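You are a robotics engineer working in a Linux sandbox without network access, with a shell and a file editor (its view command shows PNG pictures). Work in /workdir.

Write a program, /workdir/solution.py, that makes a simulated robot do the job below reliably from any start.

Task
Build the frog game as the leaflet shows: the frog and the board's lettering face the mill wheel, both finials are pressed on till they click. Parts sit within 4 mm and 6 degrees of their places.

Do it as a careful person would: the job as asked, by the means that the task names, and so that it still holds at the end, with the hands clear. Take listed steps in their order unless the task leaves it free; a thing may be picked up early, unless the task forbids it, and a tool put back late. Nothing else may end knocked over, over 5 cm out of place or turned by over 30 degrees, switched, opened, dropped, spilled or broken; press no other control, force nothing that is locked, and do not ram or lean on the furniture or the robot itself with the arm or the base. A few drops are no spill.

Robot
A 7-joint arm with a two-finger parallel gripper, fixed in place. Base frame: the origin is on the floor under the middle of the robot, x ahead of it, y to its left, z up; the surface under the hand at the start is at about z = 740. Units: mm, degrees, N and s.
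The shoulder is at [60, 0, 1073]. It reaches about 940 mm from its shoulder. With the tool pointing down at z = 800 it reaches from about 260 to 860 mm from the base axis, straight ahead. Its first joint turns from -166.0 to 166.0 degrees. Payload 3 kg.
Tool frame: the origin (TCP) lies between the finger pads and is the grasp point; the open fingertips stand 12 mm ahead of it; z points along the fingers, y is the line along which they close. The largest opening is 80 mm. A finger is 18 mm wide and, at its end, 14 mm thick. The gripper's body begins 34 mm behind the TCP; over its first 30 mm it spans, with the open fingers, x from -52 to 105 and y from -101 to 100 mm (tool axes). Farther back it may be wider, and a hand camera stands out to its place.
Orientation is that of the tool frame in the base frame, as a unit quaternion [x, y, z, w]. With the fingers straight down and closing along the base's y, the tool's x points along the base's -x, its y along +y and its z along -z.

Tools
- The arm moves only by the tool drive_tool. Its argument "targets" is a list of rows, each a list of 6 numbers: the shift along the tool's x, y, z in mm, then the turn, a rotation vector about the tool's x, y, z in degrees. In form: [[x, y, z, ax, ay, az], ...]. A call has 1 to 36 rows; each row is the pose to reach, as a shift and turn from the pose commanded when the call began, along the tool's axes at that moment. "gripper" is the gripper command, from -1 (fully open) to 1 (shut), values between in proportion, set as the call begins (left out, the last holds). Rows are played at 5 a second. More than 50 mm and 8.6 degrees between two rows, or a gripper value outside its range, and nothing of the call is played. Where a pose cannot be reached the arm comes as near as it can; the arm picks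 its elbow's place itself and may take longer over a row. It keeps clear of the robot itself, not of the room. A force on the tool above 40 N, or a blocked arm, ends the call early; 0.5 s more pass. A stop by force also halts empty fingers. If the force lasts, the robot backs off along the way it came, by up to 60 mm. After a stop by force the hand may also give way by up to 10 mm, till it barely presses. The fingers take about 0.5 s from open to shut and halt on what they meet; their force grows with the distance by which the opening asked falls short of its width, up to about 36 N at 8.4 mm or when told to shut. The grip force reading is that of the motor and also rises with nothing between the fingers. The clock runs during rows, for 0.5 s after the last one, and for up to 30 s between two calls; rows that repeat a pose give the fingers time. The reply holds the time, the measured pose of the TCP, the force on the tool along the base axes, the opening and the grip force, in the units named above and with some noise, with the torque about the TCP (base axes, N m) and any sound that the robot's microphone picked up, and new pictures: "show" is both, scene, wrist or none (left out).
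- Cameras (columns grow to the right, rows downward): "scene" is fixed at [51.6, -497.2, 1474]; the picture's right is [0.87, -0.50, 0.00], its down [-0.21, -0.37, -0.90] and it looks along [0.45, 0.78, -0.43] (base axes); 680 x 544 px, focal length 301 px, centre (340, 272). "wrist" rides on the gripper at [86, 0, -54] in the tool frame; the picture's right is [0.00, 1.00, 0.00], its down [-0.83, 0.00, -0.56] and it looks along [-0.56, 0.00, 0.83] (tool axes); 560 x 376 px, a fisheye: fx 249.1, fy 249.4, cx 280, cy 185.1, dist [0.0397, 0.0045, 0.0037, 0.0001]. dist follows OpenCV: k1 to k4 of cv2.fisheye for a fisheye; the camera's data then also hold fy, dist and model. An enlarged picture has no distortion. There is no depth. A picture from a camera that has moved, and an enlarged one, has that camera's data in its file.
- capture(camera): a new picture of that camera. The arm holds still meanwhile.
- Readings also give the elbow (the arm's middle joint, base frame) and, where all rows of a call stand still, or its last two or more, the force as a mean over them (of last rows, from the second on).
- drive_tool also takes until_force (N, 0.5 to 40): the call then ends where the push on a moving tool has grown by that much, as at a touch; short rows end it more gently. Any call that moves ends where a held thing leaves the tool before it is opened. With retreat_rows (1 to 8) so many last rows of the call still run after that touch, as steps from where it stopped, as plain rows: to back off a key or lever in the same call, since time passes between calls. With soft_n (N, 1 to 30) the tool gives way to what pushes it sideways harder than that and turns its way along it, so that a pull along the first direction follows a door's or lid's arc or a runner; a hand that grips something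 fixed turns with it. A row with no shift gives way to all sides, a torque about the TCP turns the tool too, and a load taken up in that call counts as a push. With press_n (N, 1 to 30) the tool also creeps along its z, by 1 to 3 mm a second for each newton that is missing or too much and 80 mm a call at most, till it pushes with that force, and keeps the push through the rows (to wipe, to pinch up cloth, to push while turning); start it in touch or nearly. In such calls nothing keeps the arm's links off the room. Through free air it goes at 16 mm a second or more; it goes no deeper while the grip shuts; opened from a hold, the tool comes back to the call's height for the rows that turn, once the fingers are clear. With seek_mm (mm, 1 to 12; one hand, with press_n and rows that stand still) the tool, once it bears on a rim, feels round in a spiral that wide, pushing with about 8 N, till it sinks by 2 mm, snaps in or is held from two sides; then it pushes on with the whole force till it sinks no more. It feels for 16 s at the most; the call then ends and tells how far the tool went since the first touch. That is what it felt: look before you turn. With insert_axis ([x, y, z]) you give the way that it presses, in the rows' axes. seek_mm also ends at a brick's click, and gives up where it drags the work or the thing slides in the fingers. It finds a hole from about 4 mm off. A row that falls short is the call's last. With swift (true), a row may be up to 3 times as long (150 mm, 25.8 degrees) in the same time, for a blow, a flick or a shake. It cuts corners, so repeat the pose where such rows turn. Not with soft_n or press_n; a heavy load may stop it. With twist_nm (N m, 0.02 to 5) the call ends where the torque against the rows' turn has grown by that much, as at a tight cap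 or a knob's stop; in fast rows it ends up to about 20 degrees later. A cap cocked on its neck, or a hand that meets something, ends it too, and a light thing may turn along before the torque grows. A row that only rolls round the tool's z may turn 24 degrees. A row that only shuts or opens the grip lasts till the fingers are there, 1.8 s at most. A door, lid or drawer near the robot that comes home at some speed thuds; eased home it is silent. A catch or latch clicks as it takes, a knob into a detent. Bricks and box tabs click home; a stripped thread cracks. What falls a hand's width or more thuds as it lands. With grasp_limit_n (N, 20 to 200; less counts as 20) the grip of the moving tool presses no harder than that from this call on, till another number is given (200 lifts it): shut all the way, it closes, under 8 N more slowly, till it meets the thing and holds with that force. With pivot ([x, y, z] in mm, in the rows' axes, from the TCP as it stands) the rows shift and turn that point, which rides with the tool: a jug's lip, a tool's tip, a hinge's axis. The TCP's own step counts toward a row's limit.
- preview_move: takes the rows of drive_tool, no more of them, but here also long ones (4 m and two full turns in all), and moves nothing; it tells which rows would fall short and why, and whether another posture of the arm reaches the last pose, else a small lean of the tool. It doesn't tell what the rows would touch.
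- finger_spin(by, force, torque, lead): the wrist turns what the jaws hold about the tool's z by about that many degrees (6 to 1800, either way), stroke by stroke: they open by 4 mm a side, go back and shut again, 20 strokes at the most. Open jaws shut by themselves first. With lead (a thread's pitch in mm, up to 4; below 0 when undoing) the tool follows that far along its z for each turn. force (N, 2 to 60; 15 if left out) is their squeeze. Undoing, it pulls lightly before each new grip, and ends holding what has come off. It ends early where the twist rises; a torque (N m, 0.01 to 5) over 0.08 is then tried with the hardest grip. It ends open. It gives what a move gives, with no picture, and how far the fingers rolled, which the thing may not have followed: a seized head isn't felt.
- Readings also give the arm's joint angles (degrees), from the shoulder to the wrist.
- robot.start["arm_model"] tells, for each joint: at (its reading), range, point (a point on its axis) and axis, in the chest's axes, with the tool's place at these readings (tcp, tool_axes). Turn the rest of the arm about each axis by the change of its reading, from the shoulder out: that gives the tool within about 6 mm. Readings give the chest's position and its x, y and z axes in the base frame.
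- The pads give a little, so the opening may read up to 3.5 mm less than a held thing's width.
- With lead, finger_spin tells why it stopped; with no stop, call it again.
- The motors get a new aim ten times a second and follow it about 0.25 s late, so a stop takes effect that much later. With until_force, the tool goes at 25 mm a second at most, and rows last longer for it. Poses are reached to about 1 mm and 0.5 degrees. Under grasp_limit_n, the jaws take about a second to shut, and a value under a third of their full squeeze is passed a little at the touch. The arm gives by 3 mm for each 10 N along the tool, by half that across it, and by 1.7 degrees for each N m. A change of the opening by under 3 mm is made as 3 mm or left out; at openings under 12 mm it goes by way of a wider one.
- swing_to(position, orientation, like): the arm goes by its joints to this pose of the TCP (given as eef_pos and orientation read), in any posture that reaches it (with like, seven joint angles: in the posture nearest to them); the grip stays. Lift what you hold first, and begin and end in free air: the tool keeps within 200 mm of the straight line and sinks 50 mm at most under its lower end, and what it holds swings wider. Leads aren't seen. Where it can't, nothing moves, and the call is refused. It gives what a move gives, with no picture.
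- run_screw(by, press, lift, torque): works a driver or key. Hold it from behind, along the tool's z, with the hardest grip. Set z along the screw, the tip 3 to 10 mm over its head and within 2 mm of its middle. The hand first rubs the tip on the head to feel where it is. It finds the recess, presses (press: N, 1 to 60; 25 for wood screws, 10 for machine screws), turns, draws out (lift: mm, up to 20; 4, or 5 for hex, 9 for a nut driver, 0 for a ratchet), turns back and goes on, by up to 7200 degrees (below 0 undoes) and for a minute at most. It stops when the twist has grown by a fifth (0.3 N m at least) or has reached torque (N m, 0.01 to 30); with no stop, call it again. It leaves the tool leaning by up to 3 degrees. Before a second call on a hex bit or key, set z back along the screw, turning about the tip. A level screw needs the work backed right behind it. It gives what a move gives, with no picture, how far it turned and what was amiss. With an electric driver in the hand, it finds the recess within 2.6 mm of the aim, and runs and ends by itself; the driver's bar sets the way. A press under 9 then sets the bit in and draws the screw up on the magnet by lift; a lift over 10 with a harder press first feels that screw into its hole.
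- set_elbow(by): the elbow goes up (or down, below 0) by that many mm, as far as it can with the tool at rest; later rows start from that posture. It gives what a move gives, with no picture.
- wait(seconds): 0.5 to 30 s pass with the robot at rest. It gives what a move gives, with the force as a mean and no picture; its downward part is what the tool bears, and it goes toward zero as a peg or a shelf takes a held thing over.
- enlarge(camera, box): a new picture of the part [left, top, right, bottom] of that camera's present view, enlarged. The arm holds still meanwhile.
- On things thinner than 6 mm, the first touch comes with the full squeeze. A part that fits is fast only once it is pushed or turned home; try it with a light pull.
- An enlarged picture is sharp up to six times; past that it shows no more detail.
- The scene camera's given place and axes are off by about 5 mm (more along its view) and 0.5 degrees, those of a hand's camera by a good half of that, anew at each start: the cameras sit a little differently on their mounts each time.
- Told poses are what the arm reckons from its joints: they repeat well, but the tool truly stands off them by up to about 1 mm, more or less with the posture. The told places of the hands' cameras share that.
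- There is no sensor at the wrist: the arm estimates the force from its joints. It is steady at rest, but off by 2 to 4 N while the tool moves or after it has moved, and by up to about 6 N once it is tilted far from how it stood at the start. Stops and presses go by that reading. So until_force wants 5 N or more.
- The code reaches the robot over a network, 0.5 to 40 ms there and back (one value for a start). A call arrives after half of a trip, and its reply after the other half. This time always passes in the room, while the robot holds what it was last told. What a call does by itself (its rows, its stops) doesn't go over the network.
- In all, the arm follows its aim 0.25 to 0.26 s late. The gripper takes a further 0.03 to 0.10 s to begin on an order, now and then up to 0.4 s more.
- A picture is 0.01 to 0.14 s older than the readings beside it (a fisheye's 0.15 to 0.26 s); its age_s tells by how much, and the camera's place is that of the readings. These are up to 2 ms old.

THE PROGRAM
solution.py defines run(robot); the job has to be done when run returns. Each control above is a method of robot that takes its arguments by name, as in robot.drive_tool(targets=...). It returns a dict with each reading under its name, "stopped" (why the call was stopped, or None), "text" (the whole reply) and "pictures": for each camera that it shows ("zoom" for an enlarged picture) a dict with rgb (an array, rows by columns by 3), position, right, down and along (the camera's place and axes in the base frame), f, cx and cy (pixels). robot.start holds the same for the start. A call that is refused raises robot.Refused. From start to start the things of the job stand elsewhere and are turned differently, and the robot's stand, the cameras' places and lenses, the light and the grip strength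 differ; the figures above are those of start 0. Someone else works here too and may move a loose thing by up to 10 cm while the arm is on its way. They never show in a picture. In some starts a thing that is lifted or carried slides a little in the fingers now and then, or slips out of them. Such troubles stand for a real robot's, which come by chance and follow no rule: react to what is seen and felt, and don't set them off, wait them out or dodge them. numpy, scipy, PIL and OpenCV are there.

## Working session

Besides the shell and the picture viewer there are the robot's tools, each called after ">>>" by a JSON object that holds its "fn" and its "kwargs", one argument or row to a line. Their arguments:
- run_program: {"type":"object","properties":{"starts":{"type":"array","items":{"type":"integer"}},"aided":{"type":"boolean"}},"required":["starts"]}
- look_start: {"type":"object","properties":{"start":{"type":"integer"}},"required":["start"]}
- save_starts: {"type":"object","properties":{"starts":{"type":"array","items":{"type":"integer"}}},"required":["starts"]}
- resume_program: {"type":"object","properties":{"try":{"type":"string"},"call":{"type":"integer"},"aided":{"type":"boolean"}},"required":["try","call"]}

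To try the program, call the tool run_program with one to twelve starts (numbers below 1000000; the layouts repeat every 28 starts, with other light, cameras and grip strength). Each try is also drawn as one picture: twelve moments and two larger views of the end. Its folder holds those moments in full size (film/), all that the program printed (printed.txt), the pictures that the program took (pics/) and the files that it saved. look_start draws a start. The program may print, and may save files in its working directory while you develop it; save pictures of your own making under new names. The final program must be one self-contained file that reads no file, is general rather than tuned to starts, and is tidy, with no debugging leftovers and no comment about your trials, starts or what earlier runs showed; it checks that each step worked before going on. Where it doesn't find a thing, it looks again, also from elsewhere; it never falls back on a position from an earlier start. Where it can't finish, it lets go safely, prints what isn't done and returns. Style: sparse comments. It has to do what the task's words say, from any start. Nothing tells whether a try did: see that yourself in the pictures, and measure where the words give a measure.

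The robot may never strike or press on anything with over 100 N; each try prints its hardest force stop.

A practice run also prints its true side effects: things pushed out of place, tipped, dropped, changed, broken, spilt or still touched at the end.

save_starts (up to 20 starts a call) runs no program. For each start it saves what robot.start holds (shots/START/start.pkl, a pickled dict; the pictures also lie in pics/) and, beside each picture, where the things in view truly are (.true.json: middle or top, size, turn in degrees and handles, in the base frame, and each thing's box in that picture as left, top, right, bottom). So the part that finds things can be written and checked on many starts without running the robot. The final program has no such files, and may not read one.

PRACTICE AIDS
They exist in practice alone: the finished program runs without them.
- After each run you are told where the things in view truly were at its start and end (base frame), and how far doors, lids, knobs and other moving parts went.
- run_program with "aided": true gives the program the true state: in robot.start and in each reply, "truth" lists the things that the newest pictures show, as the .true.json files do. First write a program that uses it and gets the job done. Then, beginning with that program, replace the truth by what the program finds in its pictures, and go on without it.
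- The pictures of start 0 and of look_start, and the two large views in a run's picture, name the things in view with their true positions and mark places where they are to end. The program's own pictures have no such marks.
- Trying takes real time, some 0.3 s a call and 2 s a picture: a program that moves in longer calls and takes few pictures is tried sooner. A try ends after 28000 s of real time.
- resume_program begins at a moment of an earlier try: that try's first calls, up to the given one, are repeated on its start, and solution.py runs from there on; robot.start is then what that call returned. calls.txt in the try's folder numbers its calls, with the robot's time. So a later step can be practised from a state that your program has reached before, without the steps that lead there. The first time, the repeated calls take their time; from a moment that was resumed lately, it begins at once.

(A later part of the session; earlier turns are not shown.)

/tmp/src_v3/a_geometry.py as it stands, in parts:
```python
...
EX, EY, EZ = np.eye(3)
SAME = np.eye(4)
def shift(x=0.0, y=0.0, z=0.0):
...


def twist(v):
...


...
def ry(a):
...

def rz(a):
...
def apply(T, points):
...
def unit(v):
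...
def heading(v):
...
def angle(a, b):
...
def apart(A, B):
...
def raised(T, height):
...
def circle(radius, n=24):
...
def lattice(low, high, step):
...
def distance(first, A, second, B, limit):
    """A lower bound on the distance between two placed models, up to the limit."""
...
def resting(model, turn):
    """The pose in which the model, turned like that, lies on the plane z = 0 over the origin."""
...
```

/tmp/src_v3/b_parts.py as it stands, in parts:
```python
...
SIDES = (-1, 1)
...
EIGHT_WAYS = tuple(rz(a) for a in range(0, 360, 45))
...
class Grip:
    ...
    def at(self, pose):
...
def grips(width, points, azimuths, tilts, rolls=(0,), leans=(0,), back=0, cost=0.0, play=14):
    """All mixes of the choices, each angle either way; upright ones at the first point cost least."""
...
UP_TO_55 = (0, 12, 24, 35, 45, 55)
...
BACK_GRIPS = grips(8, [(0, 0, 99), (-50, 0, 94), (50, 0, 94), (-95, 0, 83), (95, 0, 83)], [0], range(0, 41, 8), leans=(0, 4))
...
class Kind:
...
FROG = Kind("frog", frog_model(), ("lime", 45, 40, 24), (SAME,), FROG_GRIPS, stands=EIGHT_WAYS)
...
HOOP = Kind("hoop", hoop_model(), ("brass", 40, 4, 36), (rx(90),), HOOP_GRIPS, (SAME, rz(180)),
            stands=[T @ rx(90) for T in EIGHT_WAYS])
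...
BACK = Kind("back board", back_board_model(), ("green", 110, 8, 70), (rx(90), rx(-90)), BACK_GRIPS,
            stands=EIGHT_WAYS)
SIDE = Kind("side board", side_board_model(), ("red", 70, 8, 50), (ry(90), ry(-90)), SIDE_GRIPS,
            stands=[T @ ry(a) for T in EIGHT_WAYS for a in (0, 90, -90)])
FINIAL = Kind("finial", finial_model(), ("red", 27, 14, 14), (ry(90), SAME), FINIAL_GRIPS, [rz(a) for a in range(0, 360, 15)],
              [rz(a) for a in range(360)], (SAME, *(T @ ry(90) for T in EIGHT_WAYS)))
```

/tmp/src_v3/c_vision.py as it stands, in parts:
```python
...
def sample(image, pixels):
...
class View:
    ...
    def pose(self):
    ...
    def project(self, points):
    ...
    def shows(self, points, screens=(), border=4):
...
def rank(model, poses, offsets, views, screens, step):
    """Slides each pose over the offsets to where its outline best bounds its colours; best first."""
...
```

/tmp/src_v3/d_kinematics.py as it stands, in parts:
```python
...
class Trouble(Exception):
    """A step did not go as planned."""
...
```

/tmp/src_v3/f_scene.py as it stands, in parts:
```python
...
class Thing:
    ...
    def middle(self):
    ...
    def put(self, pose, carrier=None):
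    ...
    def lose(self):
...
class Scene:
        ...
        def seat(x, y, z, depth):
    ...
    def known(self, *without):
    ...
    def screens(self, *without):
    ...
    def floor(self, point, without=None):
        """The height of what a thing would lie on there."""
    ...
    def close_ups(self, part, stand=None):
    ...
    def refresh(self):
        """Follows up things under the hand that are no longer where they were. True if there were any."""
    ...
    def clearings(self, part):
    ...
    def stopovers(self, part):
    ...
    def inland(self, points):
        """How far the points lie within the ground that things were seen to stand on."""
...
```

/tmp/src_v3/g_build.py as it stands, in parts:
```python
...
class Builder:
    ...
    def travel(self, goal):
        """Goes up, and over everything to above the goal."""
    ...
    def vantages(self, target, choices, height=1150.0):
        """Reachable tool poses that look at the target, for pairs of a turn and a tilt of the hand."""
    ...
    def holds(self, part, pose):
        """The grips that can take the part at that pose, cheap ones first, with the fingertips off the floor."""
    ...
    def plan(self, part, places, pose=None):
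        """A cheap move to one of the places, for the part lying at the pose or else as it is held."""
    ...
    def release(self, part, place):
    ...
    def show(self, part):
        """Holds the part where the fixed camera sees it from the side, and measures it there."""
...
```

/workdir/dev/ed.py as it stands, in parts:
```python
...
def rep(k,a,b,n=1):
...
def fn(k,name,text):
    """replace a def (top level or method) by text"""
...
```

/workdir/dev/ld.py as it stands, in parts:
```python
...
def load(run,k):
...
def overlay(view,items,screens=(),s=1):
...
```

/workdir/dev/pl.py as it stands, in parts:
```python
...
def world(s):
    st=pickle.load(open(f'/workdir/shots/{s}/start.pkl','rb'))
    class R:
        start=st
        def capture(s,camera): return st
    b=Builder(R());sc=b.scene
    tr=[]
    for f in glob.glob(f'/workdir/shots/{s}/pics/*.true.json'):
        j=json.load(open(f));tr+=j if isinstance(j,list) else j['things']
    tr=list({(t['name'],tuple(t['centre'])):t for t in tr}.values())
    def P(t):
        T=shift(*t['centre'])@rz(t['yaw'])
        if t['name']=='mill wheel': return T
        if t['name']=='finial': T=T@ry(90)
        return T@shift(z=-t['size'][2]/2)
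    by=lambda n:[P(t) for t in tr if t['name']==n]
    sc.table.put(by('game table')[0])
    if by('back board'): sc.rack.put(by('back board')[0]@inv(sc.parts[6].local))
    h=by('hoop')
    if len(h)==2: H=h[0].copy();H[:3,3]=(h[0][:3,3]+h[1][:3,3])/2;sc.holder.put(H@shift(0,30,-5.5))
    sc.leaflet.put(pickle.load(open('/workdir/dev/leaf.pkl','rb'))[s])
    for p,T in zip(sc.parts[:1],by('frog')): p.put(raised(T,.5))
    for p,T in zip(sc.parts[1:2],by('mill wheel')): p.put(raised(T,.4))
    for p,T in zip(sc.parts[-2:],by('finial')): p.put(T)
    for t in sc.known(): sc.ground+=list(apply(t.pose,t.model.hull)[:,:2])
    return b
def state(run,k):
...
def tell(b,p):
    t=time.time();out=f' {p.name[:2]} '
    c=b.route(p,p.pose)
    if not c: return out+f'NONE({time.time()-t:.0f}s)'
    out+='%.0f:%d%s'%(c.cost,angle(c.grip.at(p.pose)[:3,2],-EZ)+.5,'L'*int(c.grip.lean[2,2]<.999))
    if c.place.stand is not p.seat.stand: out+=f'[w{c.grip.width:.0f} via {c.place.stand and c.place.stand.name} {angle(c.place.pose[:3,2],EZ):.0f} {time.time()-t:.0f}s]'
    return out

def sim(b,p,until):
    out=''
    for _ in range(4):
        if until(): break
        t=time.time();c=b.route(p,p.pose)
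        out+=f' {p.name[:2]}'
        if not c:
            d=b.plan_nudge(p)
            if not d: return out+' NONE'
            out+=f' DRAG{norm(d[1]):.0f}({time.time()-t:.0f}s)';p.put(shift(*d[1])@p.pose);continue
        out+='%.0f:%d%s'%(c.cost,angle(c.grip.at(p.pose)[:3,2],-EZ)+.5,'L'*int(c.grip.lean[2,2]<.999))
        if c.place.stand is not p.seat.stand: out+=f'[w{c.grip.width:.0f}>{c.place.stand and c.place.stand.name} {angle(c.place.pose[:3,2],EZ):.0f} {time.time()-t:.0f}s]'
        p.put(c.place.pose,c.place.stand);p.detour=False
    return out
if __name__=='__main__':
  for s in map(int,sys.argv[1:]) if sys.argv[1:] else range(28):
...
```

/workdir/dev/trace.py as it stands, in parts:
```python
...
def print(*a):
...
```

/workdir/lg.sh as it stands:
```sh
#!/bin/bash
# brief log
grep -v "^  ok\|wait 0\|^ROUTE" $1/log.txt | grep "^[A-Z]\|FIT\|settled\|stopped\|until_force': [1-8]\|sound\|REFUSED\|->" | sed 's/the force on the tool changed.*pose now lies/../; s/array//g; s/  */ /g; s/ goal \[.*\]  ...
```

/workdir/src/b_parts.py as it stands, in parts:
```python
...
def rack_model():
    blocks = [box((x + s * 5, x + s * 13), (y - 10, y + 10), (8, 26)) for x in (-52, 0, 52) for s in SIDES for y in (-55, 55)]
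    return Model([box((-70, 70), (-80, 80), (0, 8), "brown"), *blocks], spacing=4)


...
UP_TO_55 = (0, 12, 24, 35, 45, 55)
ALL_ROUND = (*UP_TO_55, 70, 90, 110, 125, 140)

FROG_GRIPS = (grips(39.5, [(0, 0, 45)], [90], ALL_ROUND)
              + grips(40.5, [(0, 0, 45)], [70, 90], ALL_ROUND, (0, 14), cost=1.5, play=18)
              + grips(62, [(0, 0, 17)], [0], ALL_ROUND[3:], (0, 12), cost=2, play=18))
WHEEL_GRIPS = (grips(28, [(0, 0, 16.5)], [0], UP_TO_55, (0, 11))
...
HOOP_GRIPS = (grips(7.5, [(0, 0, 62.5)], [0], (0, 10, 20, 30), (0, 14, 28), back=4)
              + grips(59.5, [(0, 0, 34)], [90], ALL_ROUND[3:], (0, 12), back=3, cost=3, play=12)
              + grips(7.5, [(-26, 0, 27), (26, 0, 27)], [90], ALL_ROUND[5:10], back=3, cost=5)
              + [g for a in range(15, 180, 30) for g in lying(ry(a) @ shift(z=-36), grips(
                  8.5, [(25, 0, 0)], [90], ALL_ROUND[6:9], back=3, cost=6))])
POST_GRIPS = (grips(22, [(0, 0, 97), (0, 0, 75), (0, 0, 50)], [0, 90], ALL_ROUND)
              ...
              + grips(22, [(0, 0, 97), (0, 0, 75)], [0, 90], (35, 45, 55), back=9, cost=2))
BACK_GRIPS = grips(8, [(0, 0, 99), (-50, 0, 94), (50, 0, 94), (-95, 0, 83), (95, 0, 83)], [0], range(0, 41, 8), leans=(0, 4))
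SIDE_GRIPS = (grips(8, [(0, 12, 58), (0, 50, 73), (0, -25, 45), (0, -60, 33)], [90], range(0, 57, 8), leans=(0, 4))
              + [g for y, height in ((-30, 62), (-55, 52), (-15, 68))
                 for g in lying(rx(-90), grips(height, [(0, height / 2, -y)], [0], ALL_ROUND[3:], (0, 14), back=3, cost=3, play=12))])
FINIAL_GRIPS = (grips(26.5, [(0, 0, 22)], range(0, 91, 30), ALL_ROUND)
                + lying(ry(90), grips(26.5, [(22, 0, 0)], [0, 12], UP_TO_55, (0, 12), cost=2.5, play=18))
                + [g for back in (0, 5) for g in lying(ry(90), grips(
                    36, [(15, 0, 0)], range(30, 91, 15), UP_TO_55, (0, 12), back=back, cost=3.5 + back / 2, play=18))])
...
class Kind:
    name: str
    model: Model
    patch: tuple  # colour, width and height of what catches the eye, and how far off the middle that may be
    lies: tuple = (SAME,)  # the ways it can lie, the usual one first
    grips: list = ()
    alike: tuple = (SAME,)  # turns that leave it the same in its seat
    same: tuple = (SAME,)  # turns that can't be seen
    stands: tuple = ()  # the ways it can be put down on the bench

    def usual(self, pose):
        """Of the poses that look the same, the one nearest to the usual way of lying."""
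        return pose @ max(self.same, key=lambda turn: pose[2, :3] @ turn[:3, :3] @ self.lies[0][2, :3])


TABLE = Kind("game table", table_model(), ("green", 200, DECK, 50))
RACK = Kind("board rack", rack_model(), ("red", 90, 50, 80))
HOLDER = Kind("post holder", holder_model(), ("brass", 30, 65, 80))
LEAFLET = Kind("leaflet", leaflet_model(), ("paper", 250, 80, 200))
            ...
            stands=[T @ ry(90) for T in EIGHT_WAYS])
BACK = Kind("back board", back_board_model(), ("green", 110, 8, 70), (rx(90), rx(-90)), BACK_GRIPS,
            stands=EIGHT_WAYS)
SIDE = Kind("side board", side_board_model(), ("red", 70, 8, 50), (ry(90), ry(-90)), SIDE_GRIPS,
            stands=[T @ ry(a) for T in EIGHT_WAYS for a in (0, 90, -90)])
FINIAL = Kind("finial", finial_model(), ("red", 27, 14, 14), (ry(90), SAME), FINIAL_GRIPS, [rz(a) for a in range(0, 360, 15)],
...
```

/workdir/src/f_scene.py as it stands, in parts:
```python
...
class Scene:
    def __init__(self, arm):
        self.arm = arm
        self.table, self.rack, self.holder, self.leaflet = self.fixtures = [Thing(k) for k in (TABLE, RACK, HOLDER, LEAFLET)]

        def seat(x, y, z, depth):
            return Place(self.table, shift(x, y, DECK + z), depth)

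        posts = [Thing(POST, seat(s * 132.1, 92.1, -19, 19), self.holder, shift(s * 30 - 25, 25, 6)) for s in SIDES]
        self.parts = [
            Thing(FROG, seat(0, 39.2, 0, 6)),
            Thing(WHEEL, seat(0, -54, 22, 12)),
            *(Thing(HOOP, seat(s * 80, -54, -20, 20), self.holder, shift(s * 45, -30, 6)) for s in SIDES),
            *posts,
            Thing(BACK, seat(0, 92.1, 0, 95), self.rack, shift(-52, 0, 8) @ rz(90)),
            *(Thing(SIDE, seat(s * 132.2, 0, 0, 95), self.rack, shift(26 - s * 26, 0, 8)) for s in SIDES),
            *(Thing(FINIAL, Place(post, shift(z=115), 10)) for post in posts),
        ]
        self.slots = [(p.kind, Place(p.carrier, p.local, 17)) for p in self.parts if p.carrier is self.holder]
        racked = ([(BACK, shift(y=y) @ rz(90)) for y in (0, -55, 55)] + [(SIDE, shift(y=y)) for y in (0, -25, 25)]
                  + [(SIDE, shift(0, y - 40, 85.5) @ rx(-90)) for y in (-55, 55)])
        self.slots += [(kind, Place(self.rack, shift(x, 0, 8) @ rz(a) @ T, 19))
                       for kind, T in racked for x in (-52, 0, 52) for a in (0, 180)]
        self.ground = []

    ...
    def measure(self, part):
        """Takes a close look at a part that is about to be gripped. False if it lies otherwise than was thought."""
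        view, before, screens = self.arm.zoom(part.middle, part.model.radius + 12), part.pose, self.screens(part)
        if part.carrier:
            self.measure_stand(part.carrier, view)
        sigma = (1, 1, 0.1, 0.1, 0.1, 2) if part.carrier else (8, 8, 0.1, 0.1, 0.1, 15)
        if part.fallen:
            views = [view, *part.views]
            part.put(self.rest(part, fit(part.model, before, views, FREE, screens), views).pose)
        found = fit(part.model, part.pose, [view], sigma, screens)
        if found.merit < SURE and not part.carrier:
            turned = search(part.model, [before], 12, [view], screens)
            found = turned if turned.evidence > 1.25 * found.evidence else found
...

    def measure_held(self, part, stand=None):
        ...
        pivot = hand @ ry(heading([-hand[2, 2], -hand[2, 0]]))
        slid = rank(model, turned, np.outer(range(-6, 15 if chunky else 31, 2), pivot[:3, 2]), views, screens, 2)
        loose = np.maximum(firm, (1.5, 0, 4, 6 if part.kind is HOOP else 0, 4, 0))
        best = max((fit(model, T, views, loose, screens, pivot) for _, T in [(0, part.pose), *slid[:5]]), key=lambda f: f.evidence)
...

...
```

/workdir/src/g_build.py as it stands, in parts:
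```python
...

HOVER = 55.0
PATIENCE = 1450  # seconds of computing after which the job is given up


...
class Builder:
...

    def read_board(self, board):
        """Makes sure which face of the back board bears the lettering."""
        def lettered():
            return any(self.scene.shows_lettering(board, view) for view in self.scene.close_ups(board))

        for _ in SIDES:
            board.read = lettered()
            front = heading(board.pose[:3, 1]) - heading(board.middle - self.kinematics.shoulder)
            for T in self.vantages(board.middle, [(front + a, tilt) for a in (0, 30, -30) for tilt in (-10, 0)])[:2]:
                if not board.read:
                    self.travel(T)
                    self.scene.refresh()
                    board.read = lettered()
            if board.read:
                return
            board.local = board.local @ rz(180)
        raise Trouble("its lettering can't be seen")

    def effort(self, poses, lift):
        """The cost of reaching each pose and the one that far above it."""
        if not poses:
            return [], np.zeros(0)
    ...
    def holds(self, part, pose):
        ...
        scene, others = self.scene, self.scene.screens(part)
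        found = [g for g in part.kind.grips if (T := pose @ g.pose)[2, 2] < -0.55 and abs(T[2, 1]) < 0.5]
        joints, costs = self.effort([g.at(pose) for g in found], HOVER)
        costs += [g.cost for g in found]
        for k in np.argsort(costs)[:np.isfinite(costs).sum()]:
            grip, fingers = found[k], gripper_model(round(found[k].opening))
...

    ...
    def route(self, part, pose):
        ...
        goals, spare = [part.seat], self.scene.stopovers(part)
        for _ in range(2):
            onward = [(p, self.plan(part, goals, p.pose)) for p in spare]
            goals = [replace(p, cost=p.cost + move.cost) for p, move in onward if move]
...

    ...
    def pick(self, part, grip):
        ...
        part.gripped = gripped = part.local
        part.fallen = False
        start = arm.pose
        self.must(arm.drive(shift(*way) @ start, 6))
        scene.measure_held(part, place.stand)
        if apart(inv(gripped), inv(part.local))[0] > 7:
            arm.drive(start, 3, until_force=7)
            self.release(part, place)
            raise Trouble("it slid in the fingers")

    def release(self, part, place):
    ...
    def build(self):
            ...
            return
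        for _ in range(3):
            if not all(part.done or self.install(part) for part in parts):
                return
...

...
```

```bash
cd /workdir && ./lg.sh runs/026_start58 190 | awk '/slid in the/{p=1} /^FIND side/{p=0} p' | grep -v "measure_stand\|align\|settled" | sed 's/stopped in row.*//; s/side board//; s/measure_held/mh/' | cut -c1-150 | head -70;  ./lg.sh runs/026_start58 190 | awk '/^FIND side/{p=1} p' | grep "^[A-Z]\|best_of\|->\|force': [1-8]" | sed 's/stopped in row.*//; s/side board//' | cut -c1-120 | head -40
```

```text
PRINT : it slid in the fingers
 -> (0.9, ([ 0., -25., 45.]), ([ 0. , 0.14, -0.99]), ([-0., -1., -0.]), 22.0, 'game table', ([413., 462., 810.])) 0.2s
PICK 
 FIT93 measure  q=0.81/0.61 n=162 [180. 786. 793.] -57/0 d [ 0. -0.3 0. -0. 0. 0.3] tr [-8.3 -6.4 1. ] -58/0
 FIT94 mh  q=0.56/0.46 n=194 [179. 786. 820.] -57/3 d [ 0.5 0.6 -3.6 0.2 2.7 -0.2] tr [-6.3 -6.3 -2.1] -57/0
SLID from 0.31 n=199 False
 -> (0.0, ([ 0.6, -23.9, 41.1]), ([-0.01, 0.18, -0.98]), ([-0., -1., -0.]), 0.0, 'game table', ([413., 462., 810.])) 0.0s
LODGE 
 FIT96 mh  q=0.65/0.46 n=242 [413. 461. 977.] -38/1 d [ 0.2 -0.6 0.3 0.3 -0.6 0.5] tr [-5.4 -7.6 -2.5] -37/3
 #467 608s drive 36 {'until_force': 7} [398.5, 441.1, 863.5] F [-0.7, 1.1, -0.4] g 8.0 
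SHOW 
 FIT97 mh  q=0.62/0.43 n=250 [482. 380. 999.] -37/1 d [ 0.1 0.1 0.2 -0.2 0.6 -0.5] tr [-5.7 -7.7 -2.1] -37/1
 FIT99 mh  q=0.63/0.45 n=242 [413. 461. 977.] -38/0 d [-0.1 -0.1 0.2 0.1 0.2 -0. ] tr [-5.3 -7.8 -2. ] -38/2
 #485 629s drive 36 {'until_force': 7} [399.2, 441.0, 863.5] F [-0.6, 2.4, -1.5] g 8.0 
 FIT101 mh  q=0.57/0.44 n=243 [413. 460. 976.] -37/0 d [-0. 0.3 -0. -0.4 0.1 -0.1] tr [-5.5 -7.9 -2.3] -38/1
 #496 643s drive 35 {'until_force': 7} [400.3, 439.7, 863.1] F [-1.1, 1.4, -0.3] g 8.0 
 FIT103 mh  q=0.55/0.41 n=243 [413. 459. 976.] -37/0 d [-0. -0.4 -0.1 0. 0.1 -0.3] tr [-5.7 -8.3 -1.9] -37/1
 #507 658s drive 35 {'until_force': 7} [396.9, 443.2, 862.9] F [-1.0, 0.9, 0.6] g 8.0 
SHOW 
 FIT104 mh  q=0.55/0.44 n=250 [482. 379. 999.] -37/0 d [ 0.1 0.6 0.3 -0.4 0.1 -0. ] tr [-5.1 -7.9 -2.8] -38/1
 FIT106 mh  q=0.58/0.41 n=242 [413. 460. 977.] -38/1 d [-0.3 0.1 0. 0.3 -0.1 0. ] tr [-5.2 -8. -3. ] -38/0
 #525 679s drive 36 {'until_force': 7} [399.9, 442.7, 861.2] F [-1.2, 0.2, -0.4] g 8.0 
 FIT108 mh  q=0.52/0.37 n=243 [413. 460. 976.] -37/0 d [ 0. -0.4 0. -0.2 -0. -0.2] tr [-4.8 -8.5 -2.8] -38/1
 #536 693s drive 36 {'until_force': 7} [398.8, 440.4, 863.2] F [-0.4, 0.7, 1.0] g 8.0 
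PRINT : it doesn't go into its place
 -> (0.8, ([ -0. , -23.8, 41.5]), ([-0. , 0.18, -0.98]), ([-0., -1., -0.]), 0.0, 'board rack', ([159., 773., 747.])) 14.2s
LODGE 
 FIT110 mh  q=0.62/0.51 n=214 [159. 773. 836.] -58/5 d [ 0.5 0.6 -0.5 -0.3 5.1 0.4] tr [-6.5 -5.8 -0.5] -58/1
SLID from 0.43 n=193 False
SHOW 
 FIT111 mh  q=0.53/0.43 n=277 [ 659. 426. 1009.] -58/1 d [ 1.9 0.4 0.2 -0.2 -3.7 0.2] tr [-5.9 -4.6 -2. ] -58/1
SLID from 0.33 n=288 True
 #551 737s drive 32 {} [144.4, 761.6, 862.4] F [-1.6, 0.3, 0.4] g 0.0 
PRINT : it slipped out of the fingers
FIND 
LOOK_FOR_NEWS 
 FIT119 best_of  q=0.87/0.63 n=699 [117. 745. 777.] -62/50 d tr [-0.4 -1.2 1.5] -62/51
 FIT120 best_of  q=0.87/0.63 n=699 [117. 745. 777.] -62/50 d tr [-0.4 -1.2 1.6] -62/51
NUDGE 
FIND 
LOOK_FOR_NEWS 
 FIT129 best_of  q=0.85/0.56 n=709 [118. 745. 778.] -57/50 d tr [ 0.4 -1.8 2.3] -57/50
 FIT130 best_of  q=0.51/0.38 n=709 [133. 734. 763.] 122/126 d tr [-14.7 8.6 17.4] -57/50
NUDGE 
FIND 
LOOK_FOR_NEWS 
 FIT140 best_of  q=0.82/0.57 n=709 [101. 730. 775.] -57/54 d tr [ 0.1 -1.2 2. ] -57/55
 FIT141 best_of  q=0.83/0.57 n=709 [101. 730. 775.] -57/54 d tr [ 0.1 -1.2 2.1] -57/55
NUDGE 
FIND 
LOOK_FOR_NEWS 
 FIT152 best_of  q=0.87/0.59 n=700 [106. 734. 775.] -64/57 d tr [-0. -1.9 1.9] -64/57
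 FIT153 best_of  q=0.86/0.59 n=700 [106. 734. 775.] -64/57 d tr [-0. -1.9 1.9] -64/57
 -> None 20.7s
NUDGE 
FIND 
LOOK_FOR_NEWS 
 FIT162 best_of  q=0.90/0.67 n=716 [ 99. 736. 762.] -149/91 d tr [-0.4 -1.5 1. ] -145/90
 FIT163 best_of  q=0.62/0.47 n=719 [116. 720. 764.] 29/84 d tr [-16.9 14.6 -0.6] -145/90
 -> None 19.1s
NUDGE 
FIND 
LOOK_FOR_NEWS 
 FIT172 best_of  q=0.91/0.60 n=720 [ 99. 731. 762.] -152/91 d tr [ 0.2 -1.8 0.2] -145/90
 FIT173 best_of  q=0.91/0.60 n=720 [ 99. 731. 762.] -152/91 d tr [ 0.2 -1.8 0.2] -145/90
 -> None 23.2s
NUDGE 
FIND 
LOOK_FOR_NEWS 
 FIT182 best_of  q=0.92/0.68 n=716 [108. 698. 760.] -148/89 d tr [-0.2 -1.9 0.6] -145/89
 FIT183 best_of  q=0.92/0.68 n=716 [108. 698. 760.] -148/89 d tr [-0.2 -1.8 0.6] -145/89
 -> None 22.4s
NUDGE 
FIND 
```

```bash
cd /workdir; ./lg.sh runs/026_start58 190 | awk '/^FIND side/{p=1} p' | grep "best_of" | sed 's/side board//' | awk 'NR%2' | tail -7| cut -c1-120; cd dev; python3 - <<'P'
from ld import *
ims=[];L=[]
for k in (93,97,119,152,162,182):
    d=load('026_start58',k);v=d['views'][-1 if k==97 else 0]
    ims.append(cv2.resize(overlay(v,[(SIDE.model,d['pose'])],d['screens']),(430,430),interpolation=cv2.INTER_AREA));L.append(k)
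show(ims,'/workdir/v/a.jpg',3,labels=L)
P
cd ..; ./lg.sh runs/026_start58 190 | grep -B8 "slid in the" | grep "measure" | cut -c1-170
```

```text
 FIT212 best_of  q=0.97/0.63 n=720 [105. 676. 759.] -153/89 d tr [-0.4 -1.3 1. ] -145/88
 FIT222 best_of  q=0.92/0.65 n=712 [108. 666. 758.] -150/89 d tr [-0.3 -2. 0.9] -145/88
 FIT232 best_of  q=0.87/0.63 n=712 [ 99. 688. 759.] -134/85 d tr [-0.7 -1.3 0.7] -145/87
 FIT242 best_of  q=0.86/0.63 n=714 [105. 673. 759.] -136/85 d tr [-0.5 -1.5 1.3] -145/87
 FIT252 best_of  q=0.88/0.67 n=717 [ 97. 694. 759.] -140/84 d tr [-0.4 -1.5 0.5] -145/86
 FIT262 best_of  q=0.87/0.65 n=709 [103. 670. 761.] -87/64 d tr [ 0.1 -0.8 0. ] -87/66
 FIT269 best_of  q=0.88/0.66 n=707 [103. 670. 760.] -87/65 d tr [-0. -1. 1.2] -87/66
 FIT89 measure_stand stand q=0.93/0.64 n=514 [180. 787. 789.] -57/0 d [-0.1 0.2 -0.8 0. 0. -0.1] tr 
 FIT90 measure side board q=0.91/0.64 n=162 [180. 787. 793.] -57/0 d [ 0.1 0.1 0. -0. 0. -0. ] tr [ 0.7 -1.2 1. ] -57/0
 FIT91 measure_held side board q=0.61/0.50 n=205 [180. 787. 798.] -57/3 d [ 2.4 -0.2 16.7 0.1 3.2 -0. ] tr [-8.3 -6.1 -4.4] -57/0
```

View /workdir/v/a.jpg

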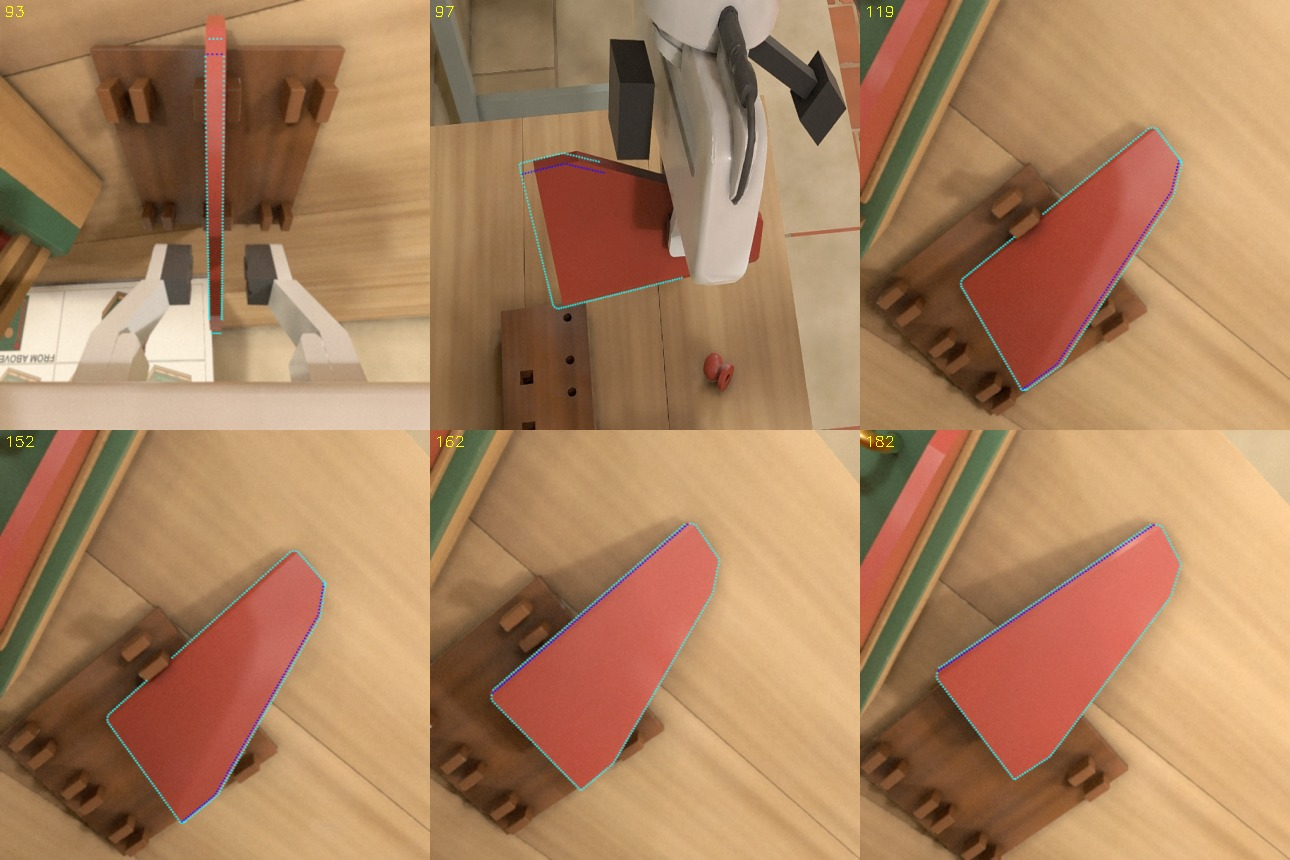

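```bash
cd /workdir && cat > /tmp/e.py <<'P'
import sys; sys.path.insert(0,'/workdir/dev')
from ed import *
rep('f','''        slid = rank(model, turned, np.outer(range(-6, 15 if chunky else 31, 2), pivot[:3, 2]), views, screens, 2)
''','''        slides = lattice([-9, 0, -6], [10, 1, 16], 3) if chunky else lattice([-18, 0, -6], [19, 1, 31], 3)
        slid = rank(model, turned, slides @ pivot[:3, :3].T, views, screens, 3)
''')
rep('f','''        sigma = (1, 1, 0.1, 0.1, 0.1, 2) if part.carrier''','''        if part.carrier is self.rack:
            slides = np.outer(range(-30, 31, 2), self.rack.pose[:3, 1])
            part.put(rank(part.model, [part.pose], slides, [view], screens, 2)[0][1], self.rack)
        sigma = (1, 1, 0.1, 0.1, 0.1, 2) if part.carrier''')
rep('g','''            self.release(part, place)
            raise Trouble("it slid''','''            self.release(part, place)
            part.lose()
            raise Trouble("it slid''')
P
python3 /tmp/e.py
cat > dev/rb.py <<'P'
from pl import *
def case(i,s):
    rng=np.random.default_rng(100*s+i);b=world(s);sc=b.scene;p=sc.parts[i]
    if any(t.pose is None for t in sc.fixtures) or p.pose is None: return None,None
    for q in sc.parts[:i]: q.put(q.seat.pose,q.seat.stand)
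    A,B=p.middle,p.seat.pose[:3,3]
    for k in range(900):
        c=A+rng.uniform(0,1)*(B-A)+np.r_[rng.normal(0,35+k/15,2),0]
        lie=ry(99*rng.choice([-1,1])) if p.kind is FROG else p.kind.lies[rng.integers(2) if p.kind in(SIDE,BACK) else 0]
        T=shift(*c[:2],sc.floor(c))@resting(p.model,rz(rng.uniform(0,360))@lie)
        if sc.floor(c)>800 and p.kind is not FINIAL: T=raised(T,max(0,(p.kind is not HOOP)*6))
        if all(distance(p.model,raised(T,1.5),*o,2)>0 for o in sc.screens(p)) and sc.inland(c)>-25: break
    p.put(T);p.fallen=True
    return b,p
if __name__=='__main__':
  for i in map(int,sys.argv[1].split(',')):
    for s in eval(sys.argv[2]):
        b,p=case(i,s)
        if not b: continue
        t=time.time();h=next(b.holds(p,p.pose),None);r,z=norm(p.middle[:2]),p.middle[2]
        import re
        o=sim(b,p,lambda:p.seated);o=re.sub(r' ?\(?\d+s\)?','',o).replace('None','B').replace('post holder','H').replace('board rack','R')
        print('ok ' if p.seated else 'BAD',i,s,f'r{r:.0f} z{z:.0f}','' if h else 'nohold',o,f'{time.time()-t:.0f}s',flush=True)
P
sed -i 's/for _ in range(4):/for _ in range(6):/' dev/pl.py
cd dev && export OMP_NUM_THREADS=1 && (timeout 570 python3 rb.py 2,5 'range(0,28,2)' > /tmp/o1 2>&1 & timeout 570 python3 rb.py 7 'range(0,28,3)' > /tmp/o2 2>&1; wait; cat /tmp/o1 /tmp/o2)
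```

```text
BAD 2 0 r734 z744   ho DRAG75 ho DRAG25 ho DRAG25 ho DRAG25 ho DRAG25 ho DRAG25 103s
BAD 2 2 r718 z744 nohold  ho DRAG25 ho DRAG25 ho DRAG155 ho DRAG25 ho DRAG25 ho DRAG25 114s
BAD 2 4 r680 z765   ho DRAG115 ho DRAG155 ho DRAG25 ho DRAG25 ho DRAG25 ho DRAG25 90s
BAD 2 6 r679 z744   ho DRAG45 ho DRAG25 ho DRAG25 ho DRAG25 ho DRAG25 ho DRAG25 96s
ok  2 8 r518 z814   ho DRAG115 ho8:55[w60>H 0] ho3:28 27s
BAD 2 10 r777 z744   ho DRAG25 ho DRAG25 ho DRAG25 ho DRAG25 ho DRAG25 ho DRAG25 99s
BAD 7 0 r625 z744 nohold  si DRAG45 si NONE 52s
ok  7 3 r710 z744 nohold  si DRAG115 si9:45[w52>R 90] si3:34[w8>R 0] si0:0 44s
BAD 7 6 r636 z744 nohold  si NONE 31s
ok  7 9 r776 z820 nohold  si DRAG45 si9:35[w62>R 90] si4:50[w8>R 0] si2:0 80s
BAD 7 12 r836 z744   si DRAG25 si DRAG25 si NONE 115s
BAD 7 15 r853 z744 nohold  si NONE 35s
BAD 7 18 r499 z744 nohold  si NONE 26s
ok  7 21 r434 z744 nohold  si DRAG45 si20:35[w62>B 90] si7:45[w68>R 90] si1:50 84s
ok  7 24 r563 z744 nohold  si DRAG25 si19:0[w68>B 90] si8:45[w68>R 90] si2:50 46s
BAD 7 27 r918 z744 nohold  si NONE 25s
```

```bash
cd /workdir/dev && cat > t3.py <<'P'
from rb import *
for i,s in eval(sys.argv[1]):
    b,p=case(i,s);sc=b.scene;t=time.time()
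    S=sc.stopovers(p);slots=[q for q in S if q.stand];B=[q for q in S if not q.stand]
    H=list(itertools.islice(b.holds(p,p.pose),40))
    ok=[q for q in slots if b.plan(p,[p.seat],q.pose)]
    print(i,s,'clear',[c[:2].round() for c in sc.clearings(p)],'slots',len(slots),'->seat',len(ok),'bench',len(B),'holds',len(H),'bench->slot',sum(bool(b.plan(p,ok,q.pose)) for q in B),'here->bench',bool(b.plan(p,B,p.pose)),f'{time.time()-t:.0f}s',flush=True)
P
export OMP_NUM_THREADS=1; (python3 t3.py '[(2,0),(2,4),(2,6),(2,10)]' >/tmp/o1 & python3 t3.py '[(7,0),(7,12),(5,0),(5,4)]' > /tmp/o2; wait; cat /tmp/o1 /tmp/o2 | sed 's/array//g'); cat top.py; python3 - <<'P'
from rb import *
ims=[];L=[]
for i,s in [(2,0),(2,2),(2,4),(2,6),(2,10),(7,0),(7,6),(7,12),(7,15),(7,18)]:
    b,p=case(i,s);im=np.full((380,380,3),255,np.uint8);f=lambda P:np.int32(np.c_[(P[:,0]+60)/2.6,380-(P[:,1]-50)/2.6])
    G=np.array(b.scene.ground);cv2.polylines(im,[f(G[ConvexHull(G).vertices])],True,(200,200,200))
    for t in b.scene.known():
        for so in t.model.solids: cv2.polylines(im,[cv2.convexHull(f(apply(t.pose,so.corners)))],True,(255,0,0) if t is p else (0,0,0))
    for c in b.scene.clearings(p): cv2.circle(im,tuple(map(int,f(c[None])[0])),5,(0,0,255))
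    ims.append(im);L.append((i,s))
show(ims,'/workdir/v/a.jpg',5,labels=L)
P
```

```text
2 0 clear [([641., 200.]), ([581., 160.]), ([561., 340.])] slots 1 ->seat 1 bench 24 holds 20 bench->slot 0 here->bench True 6s
2 4 clear [([317., 318.]), ([397., 358.]), ([257., 378.])] slots 1 ->seat 1 bench 24 holds 4 bench->slot 0 here->bench True 6s
2 6 clear [([522., 215.]), ([542., 295.]), ([762., 195.])] slots 1 ->seat 1 bench 24 holds 28 bench->slot 0 here->bench True 6s
2 10 clear [([593., 222.]), ([213., 502.]), ([513., 262.])] slots 1 ->seat 1 bench 24 holds 3 bench->slot 0 here->bench True 6s
7 0 clear [([621., 200.]), ([561., 340.]), ([601., 280.])] slots 20 ->seat 16 bench 46 holds 0 bench->slot 30 here->bench False 11s
7 12 clear [([467., 293.]), ([527., 333.]), ([407., 333.])] slots 20 ->seat 12 bench 61 holds 4 bench->slot 20 here->bench True 15s
5 0 clear [([641., 200.]), ([561., 340.]), ([601., 280.])] slots 2 ->seat 2 bench 24 holds 32 bench->slot 18 here->bench True 5s
5 4 clear [([317., 318.]), ([397., 358.]), ([277., 378.])] slots 2 ->seat 2 bench 24 holds 40 bench->slot 10 here->bench True 6s
from pl import *
def topview(b,c,R=260,extra=(),k=1.0):
    im=np.full((int(2*R*k),int(2*R*k),3),255,np.uint8)
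    px=lambda P:np.c_[R-(P[:,1]-c[1]),R-(P[:,0]-c[0])]*k
    for r in(860,):cv2.circle(im,tuple(map(int,px(np.zeros((1,3)))[0])),int(r*k),(200,200,255))
    for m,T,col in [(t.model,t.pose,(0,0,0)) for t in b.scene.known()]+list(extra):
        for s in m.solids: cv2.polylines(im,[cv2.convexHull(px(apply(T,s.corners)).astype(np.int32))],True,col)
    return im
def upto(s,i):
    b=world(s)
    for p in b.scene.parts[:i]: p.put(p.seat.pose,p.seat.stand)
    return b,b.scene.parts[i]
if __name__=='__main__':
  ims=[]
  for s,i in((0,9),(2,10),(3,1),(10,10),(13,6),(14,8)):
    b,p=upto(s,i);H=list(b.holds(p,p.pose))
    print(s,p.name,p.middle,norm(p.middle[:2]).round(),len(H),[(g.width,round(g.cost)) for g in H[:5]])
    ims.append(topview(b,p.middle,extra=[(p.model,p.pose,(255,0,0))]))
  show(ims,'/workdir/v/a.jpg',3,1,labels=[0,2,3,10,13,14])
```

View /workdir/v/a.jpg

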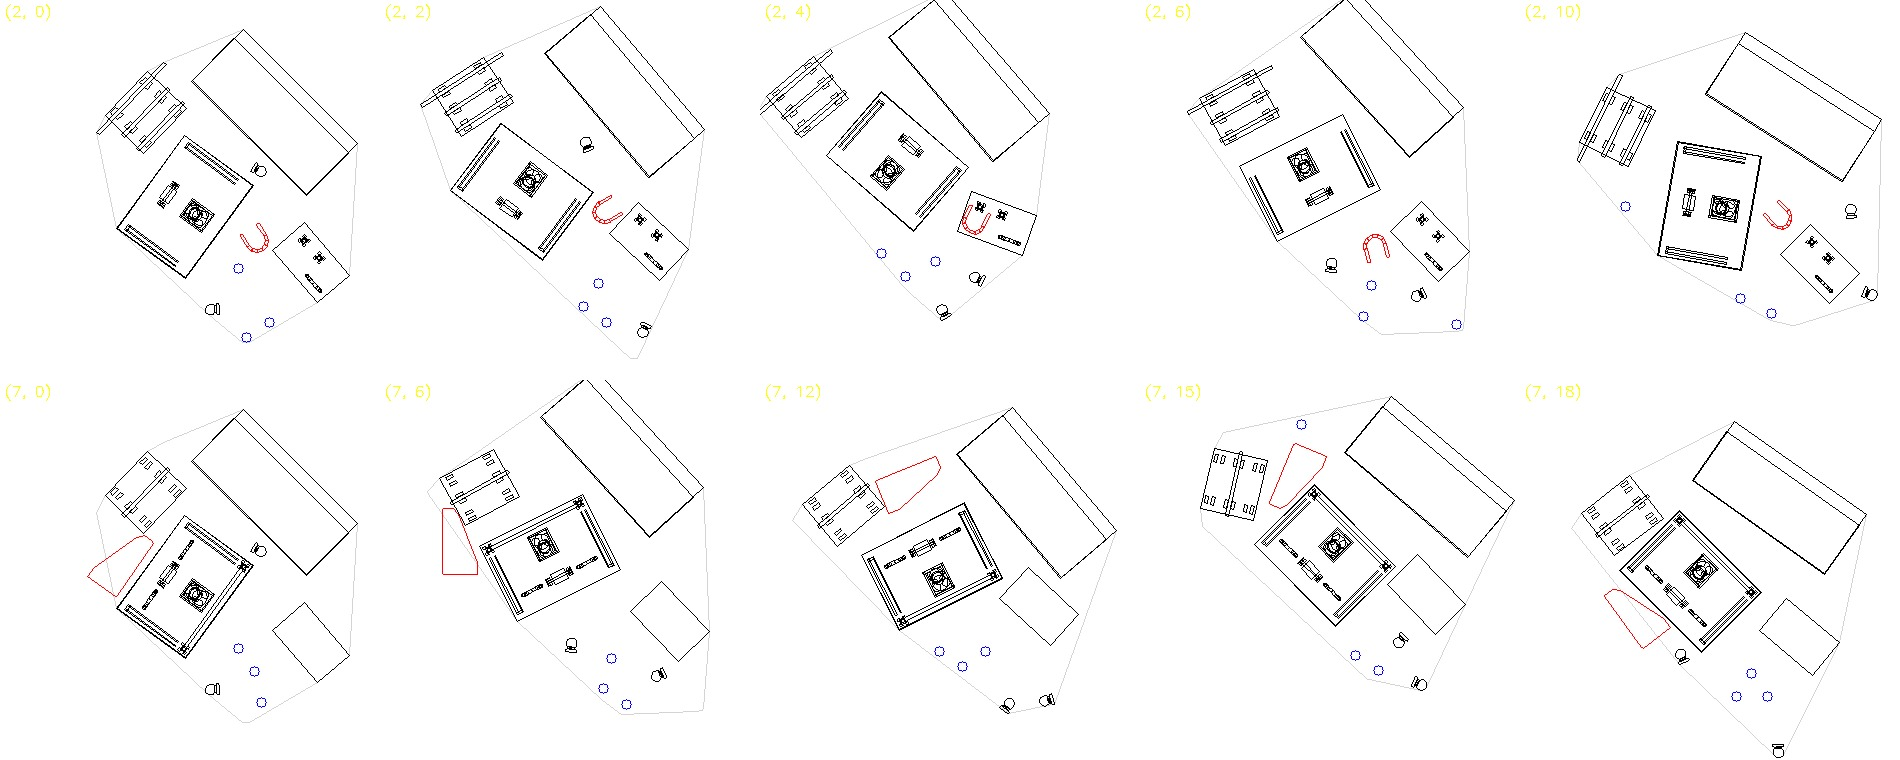

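```bash
cd /workdir && cat > /tmp/e.py <<'P'
import sys; sys.path.insert(0,'/workdir/dev')
from ed import *
rep('b','ALL_ROUND = (*UP_TO_55, 70, 90, 110, 125, 140)\n','ACROSS = (55, 70, 90, 110, 125)\nASLANT = (35, 40, 45, 50, *ACROSS, 138)\nALL_ROUND = (0, 12, 24, *ASLANT)\n')
rep('b','ALL_ROUND[3:]','ASLANT',0)
rep('b','ALL_ROUND[5:10]','ACROSS')
rep('b','ALL_ROUND[6:9]','ACROSS')
rep('b','grips(59.5, [(0, 0, 34)]','grips(59.5, [(0, 0, 35)]')
rep('g','''        for _ in range(2):
            onward''','''        for _ in range(3):
            onward''')
P
python3 /tmp/e.py
cd dev && export OMP_NUM_THREADS=1 && (timeout 570 python3 rb.py 2,0 'range(0,28,3)' > /tmp/o1 2>&1 & timeout 570 python3 rb.py 5 'range(0,28,2)' > /tmp/o2 2>&1; wait; cat /tmp/o1 /tmp/o2)
```

```text
ok  2 0 r734 z744   ho21:0[w60>B 90] ho10:50[w60>H 0] ho3:28 23s
BAD 2 3 r689 z765   ho DRAG25 ho DRAG25 ho DRAG25 ho DRAG25 ho DRAG25 ho DRAG25 110s
ok  2 6 r679 z744   ho21:0[w60>B 90] ho10:50[w60>H 0] ho3:28 21s
BAD 2 9 r751 z814   ho DRAG25 ho DRAG25 ho DRAG25 ho DRAG25 ho DRAG25 ho DRAG25 107s
BAD 2 12 r741 z814   ho DRAG25 ho DRAG25 ho DRAG25 ho DRAG25 ho DRAG25 ho DRAG25 123s
BAD 2 15 r730 z744   ho DRAG25 ho DRAG155 ho DRAG25 ho DRAG25 ho DRAG25 ho DRAG25 103s
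ok  2 18 r685 z814   ho24:0[w8>B 90] ho10:50[w60>H 0] ho3:28 31s
ok  5 0 r831 z773   co10:0[w22>B 90] co2:50 5s
ok  5 2 r808 z751   co11:0[w22>B 90] co2:50 5s
ok  5 4 r733 z773   co2:50 0s
ok  5 6 r774 z773   co4:35 0s
ok  5 8 r758 z773   co3:40 0s
ok  5 10 r794 z773   co3:35 0s
ok  5 12 r799 z773   co11:20[w22>B 90] co2:50 5s
BAD 5 14 r851 z827 nohold  co NONE 11s
ok  5 16 r732 z773   co10:20[w22>B 90] co2:50 5s
ok  5 18 r730 z773   co2:55 0s
ok  5 20 r840 z773   co2:50 0s
ok  5 22 r681 z827   co10:45 0s
ok  5 24 r840 z773   co10:20[w22>B 90] co2:50 5s
ok  5 26 r863 z773   co13:0[w22>B 90] co4:35 3s
```

```bash
cd /workdir && cat > /tmp/e.py <<'P'
import sys; sys.path.insert(0,'/workdir/dev')
from ed import *
rep('f','self.holder, shift(s * 45, -30, 6)) for s in SIDES)','self.holder, shift(s * 45, -30, 6)) for s in (1, -1))')
rep('f','''for y in (-55, 55)])
''','''for y in (-55, 55)]
                  + [(BACK, shift(0, y, 125.2) @ rz(90) @ ry(s * 90) @ shift(z=-50)) for y in (-55, 55) for s in SIDES])
''')
rep('b','''(95, 0, 83)], [0], range(0, 41, 8), leans=(0, 4))
''','''(95, 0, 83)], [0], range(0, 41, 8), leans=(0, 4))
BACK_GRIPS += grips(8, [(-105, 0, 76), (105, 0, 76)], [0], ASLANT[:5], cost=2)
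BACK_RIM = grips(8, [(0, 0, 101), (0, 0, 16)] + [(s * x, 0, z) for x, z in ((55, 94), (109, 78), (109, 16), (55, 16)) for s in SIDES],
                 [0], range(0, 181, 15), cost=1)
SIDE_RIM = grips(8, [(0, 12, 60), (0, 68, 75), (0, -30, 44), (0, -68, 26), (0, -30, 16), (0, 20, 16), (0, 68, 16)],
                 [90], range(0, 181, 15), cost=1)
''')
rep('b','''    stands: tuple = ()  # the ways it can be put down on the bench
''','''    stands: tuple = ()  # the ways it can be put down on the bench
    rim: list = ()  # grips all round a board, for when it has fallen
''')
rep('b','''BACK_GRIPS,
            stands=EIGHT_WAYS)''','''BACK_GRIPS,
            stands=EIGHT_WAYS, rim=BACK_RIM)''')
rep('b','for a in (0, 90, -90)])','for a in (0, 90, -90)], rim=SIDE_RIM)')
rep('b','''

TABLE = Kind(''','''
    def righting_grips(self, pose):
        """Grips on a leaning board that tip it up about its lower edge as the fingers close."""
        normal = pose[:3, np.argmin(self.model.high - self.model.low)]
        normal, foot = normal * np.sign(normal[2]), shift(*min(apply(pose, self.model.hull), key=lambda p: p[2]))
        slant, found = 90 - angle(normal, EZ), []
        for lean in np.arange(0, min(slant + 1, 45), 11):
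            tip = inv(pose) @ foot @ twist([0, 0, 0, *(lean * unit(np.cross(EZ, normal)))]) @ inv(foot) @ pose
            for grip in self.rim:
                aside = abs((inv(tip @ grip.pose) @ grip.pose)[1, 3])
                opening = 24 + 2 * aside + 0.7 * max(lean, slant - lean)
                stay = grip.pose @ shift(0, 0, 0) @ inv(grip.pose)
                found += [replace(grip, lean=tip, opening=min(opening, 80), cost=3 + lean / 11)] * int(opening < 100)
        return found


TABLE = Kind(''')
rep('b','''                stay = grip.pose @ shift(0, 0, 0) @ inv(grip.pose)
''','')
rep('g','''        found = [g for g in part.kind.grips if (T := pose @ g.pose)[2, 2] < -0.55 and abs(T[2, 1]) < 0.5]
''','''        found = [g for g in part.kind.grips if (T := pose @ g.pose)[2, 2] < -0.55 and abs(T[2, 1]) < 0.5]
        if part.fallen and np.allclose(pose, part.pose):
            found += [g for g in part.kind.righting_grips(pose) if g.at(pose)[2, 2] < -0.5]
''')
rep('g','''        part.fallen = False
        start''','''        fallen, part.fallen = part.fallen, False
        start''')
rep('g','if apart(inv(gripped), inv(part.local))[0] > 7:','if apart(inv(gripped), inv(part.local))[0] > 7 and not fallen:')
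fn('f','shows_lettering','''
    def lettering(self, board):
        """The contrast where the lettering should be; 0 if that place can't be seen."""
        points, contrast = apply(board.pose, lattice((-80, -4.5, 62), (81, -4, 86), 2).reshape(-1, 3)), 0
        for view in self.close_ups(board):
            seen = view.shows(points, self.screens(board))
            if seen.mean() > 0.4 and angle(board.middle - view.pose[:3, 3], board.pose[:3, 1]) < 75:
                ground, letters = np.percentile(sample(view.rgb, view.project(points[seen])[None])[..., 0], [25, 90])
                contrast = max(contrast, letters / max(ground, 1))
        return contrast
''')
fn('g','read_board','''
    def read_board(self, board):
        """Makes sure which face of the back board bears the lettering."""
        scene, hidden = self.scene, []
        for _ in SIDES:
            contrast = scene.lettering(board)
            front = heading(board.pose[:3, 1]) - heading(board.middle - self.kinematics.shoulder)
            for T in self.vantages(board.middle, [(front + a, tilt) for a in (0, 30, -30) for tilt in (-10, 0)])[:2]:
                if contrast < LETTERED:
                    self.travel(T)
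                    scene.refresh()
                    contrast = max(contrast, scene.lettering(board))
            if contrast >= LETTERED:
                board.read = True
                return
            hidden += [board.local] * int(contrast == 0)
            board.local = board.local @ rz(180)
        if len(hidden) != 1:
            raise Trouble("its lettering can't be seen")
        board.local, board.read = hidden[0], True
''')
rep('g','HOVER = 55.0\n','HOVER = 55.0\nLETTERED = 1.7\n')
P
python3 /tmp/e.py; cat > dev/t3.py <<'P'
from rb import *
for k in (119,152,162):
    b,d=state('026_start58',k);sc=b.scene;p=next(p for p in sc.parts if p.pose is None);p.put(d['pose']);p.fallen=True
    t=time.time();H=list(b.holds(p,p.pose));print(k,[(g.width,round(g.cost),round(apart(g.lean,SAME)[1]),round(g.opening)) for g in H[:6]],len(H),round(time.time()-t),flush=True)
    if k!=152: print(sim(b,p,lambda:p.seated),flush=True)
P
sed -i 's/p.put(c.place.pose,c.place.stand);p.detour=False/p.put(c.place.pose,c.place.stand);p.detour=p.fallen=False/' dev/pl.py
cd dev && export OMP_NUM_THREADS=1 && (timeout 400 python3 t3.py > /tmp/o1 2>&1 & (timeout 300 python3 t2.py '48r01,49r02,50r01,50r07,51r01'; timeout 200 python3 rb.py 2 '(3,9,12,15)') > /tmp/o2 2>&1; wait; cat /tmp/o1 /tmp/o2)
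```

```text
119 [] 0 0
 si DRAG45(32s) si DRAG45(31s) si7:44L[w8>board rack 0 15s] si0:0
152 [(68, 8, 0, 80), (68, 9, 0, 80), (62, 8, 0, 77), (68, 9, 0, 80), (62, 9, 0, 77), (52, 10, 0, 67)] 7 0
162 [(62, 6, 0, 74), (52, 7, 0, 64), (68, 6, 0, 80), (62, 7, 0, 74), (52, 7, 0, 64), (68, 6, 0, 80)] 41 0
 si20:53[w52>board rack 90 30s] si13:40[w52>board rack 90 24s] si5:34L[w8>board rack 0 16s] si1:16
48r01 807.0 95  ba DRAG45(6s) ba NONE
49r02 804.0 68  ba DRAG25(8s) ba NONE
50r01 786.0 0  si10:45
50r07 768.0 69  ba NONE
51r01 816.0 57  ba DRAG115(7s) ba DRAG25(7s) ba NONE
ok  2 3 r632 z814   ho19:20[w60>B 90] ho7:50[w60>H 0] ho0:10 18s
ok  2 9 r631 z744   ho19:20[w60>B 90] ho8:50[w60>H 0] ho0:10 24s
ok  2 12 r762 z765 nohold  ho DRAG25 ho22:20[w8>B 90] ho7:50[w60>H 0] ho0:10 49s
BAD 2 15 r722 z744   ho DRAG25 ho DRAG25 ho DRAG115 ho DRAG25 ho DRAG25 ho DRAG25 94s
```

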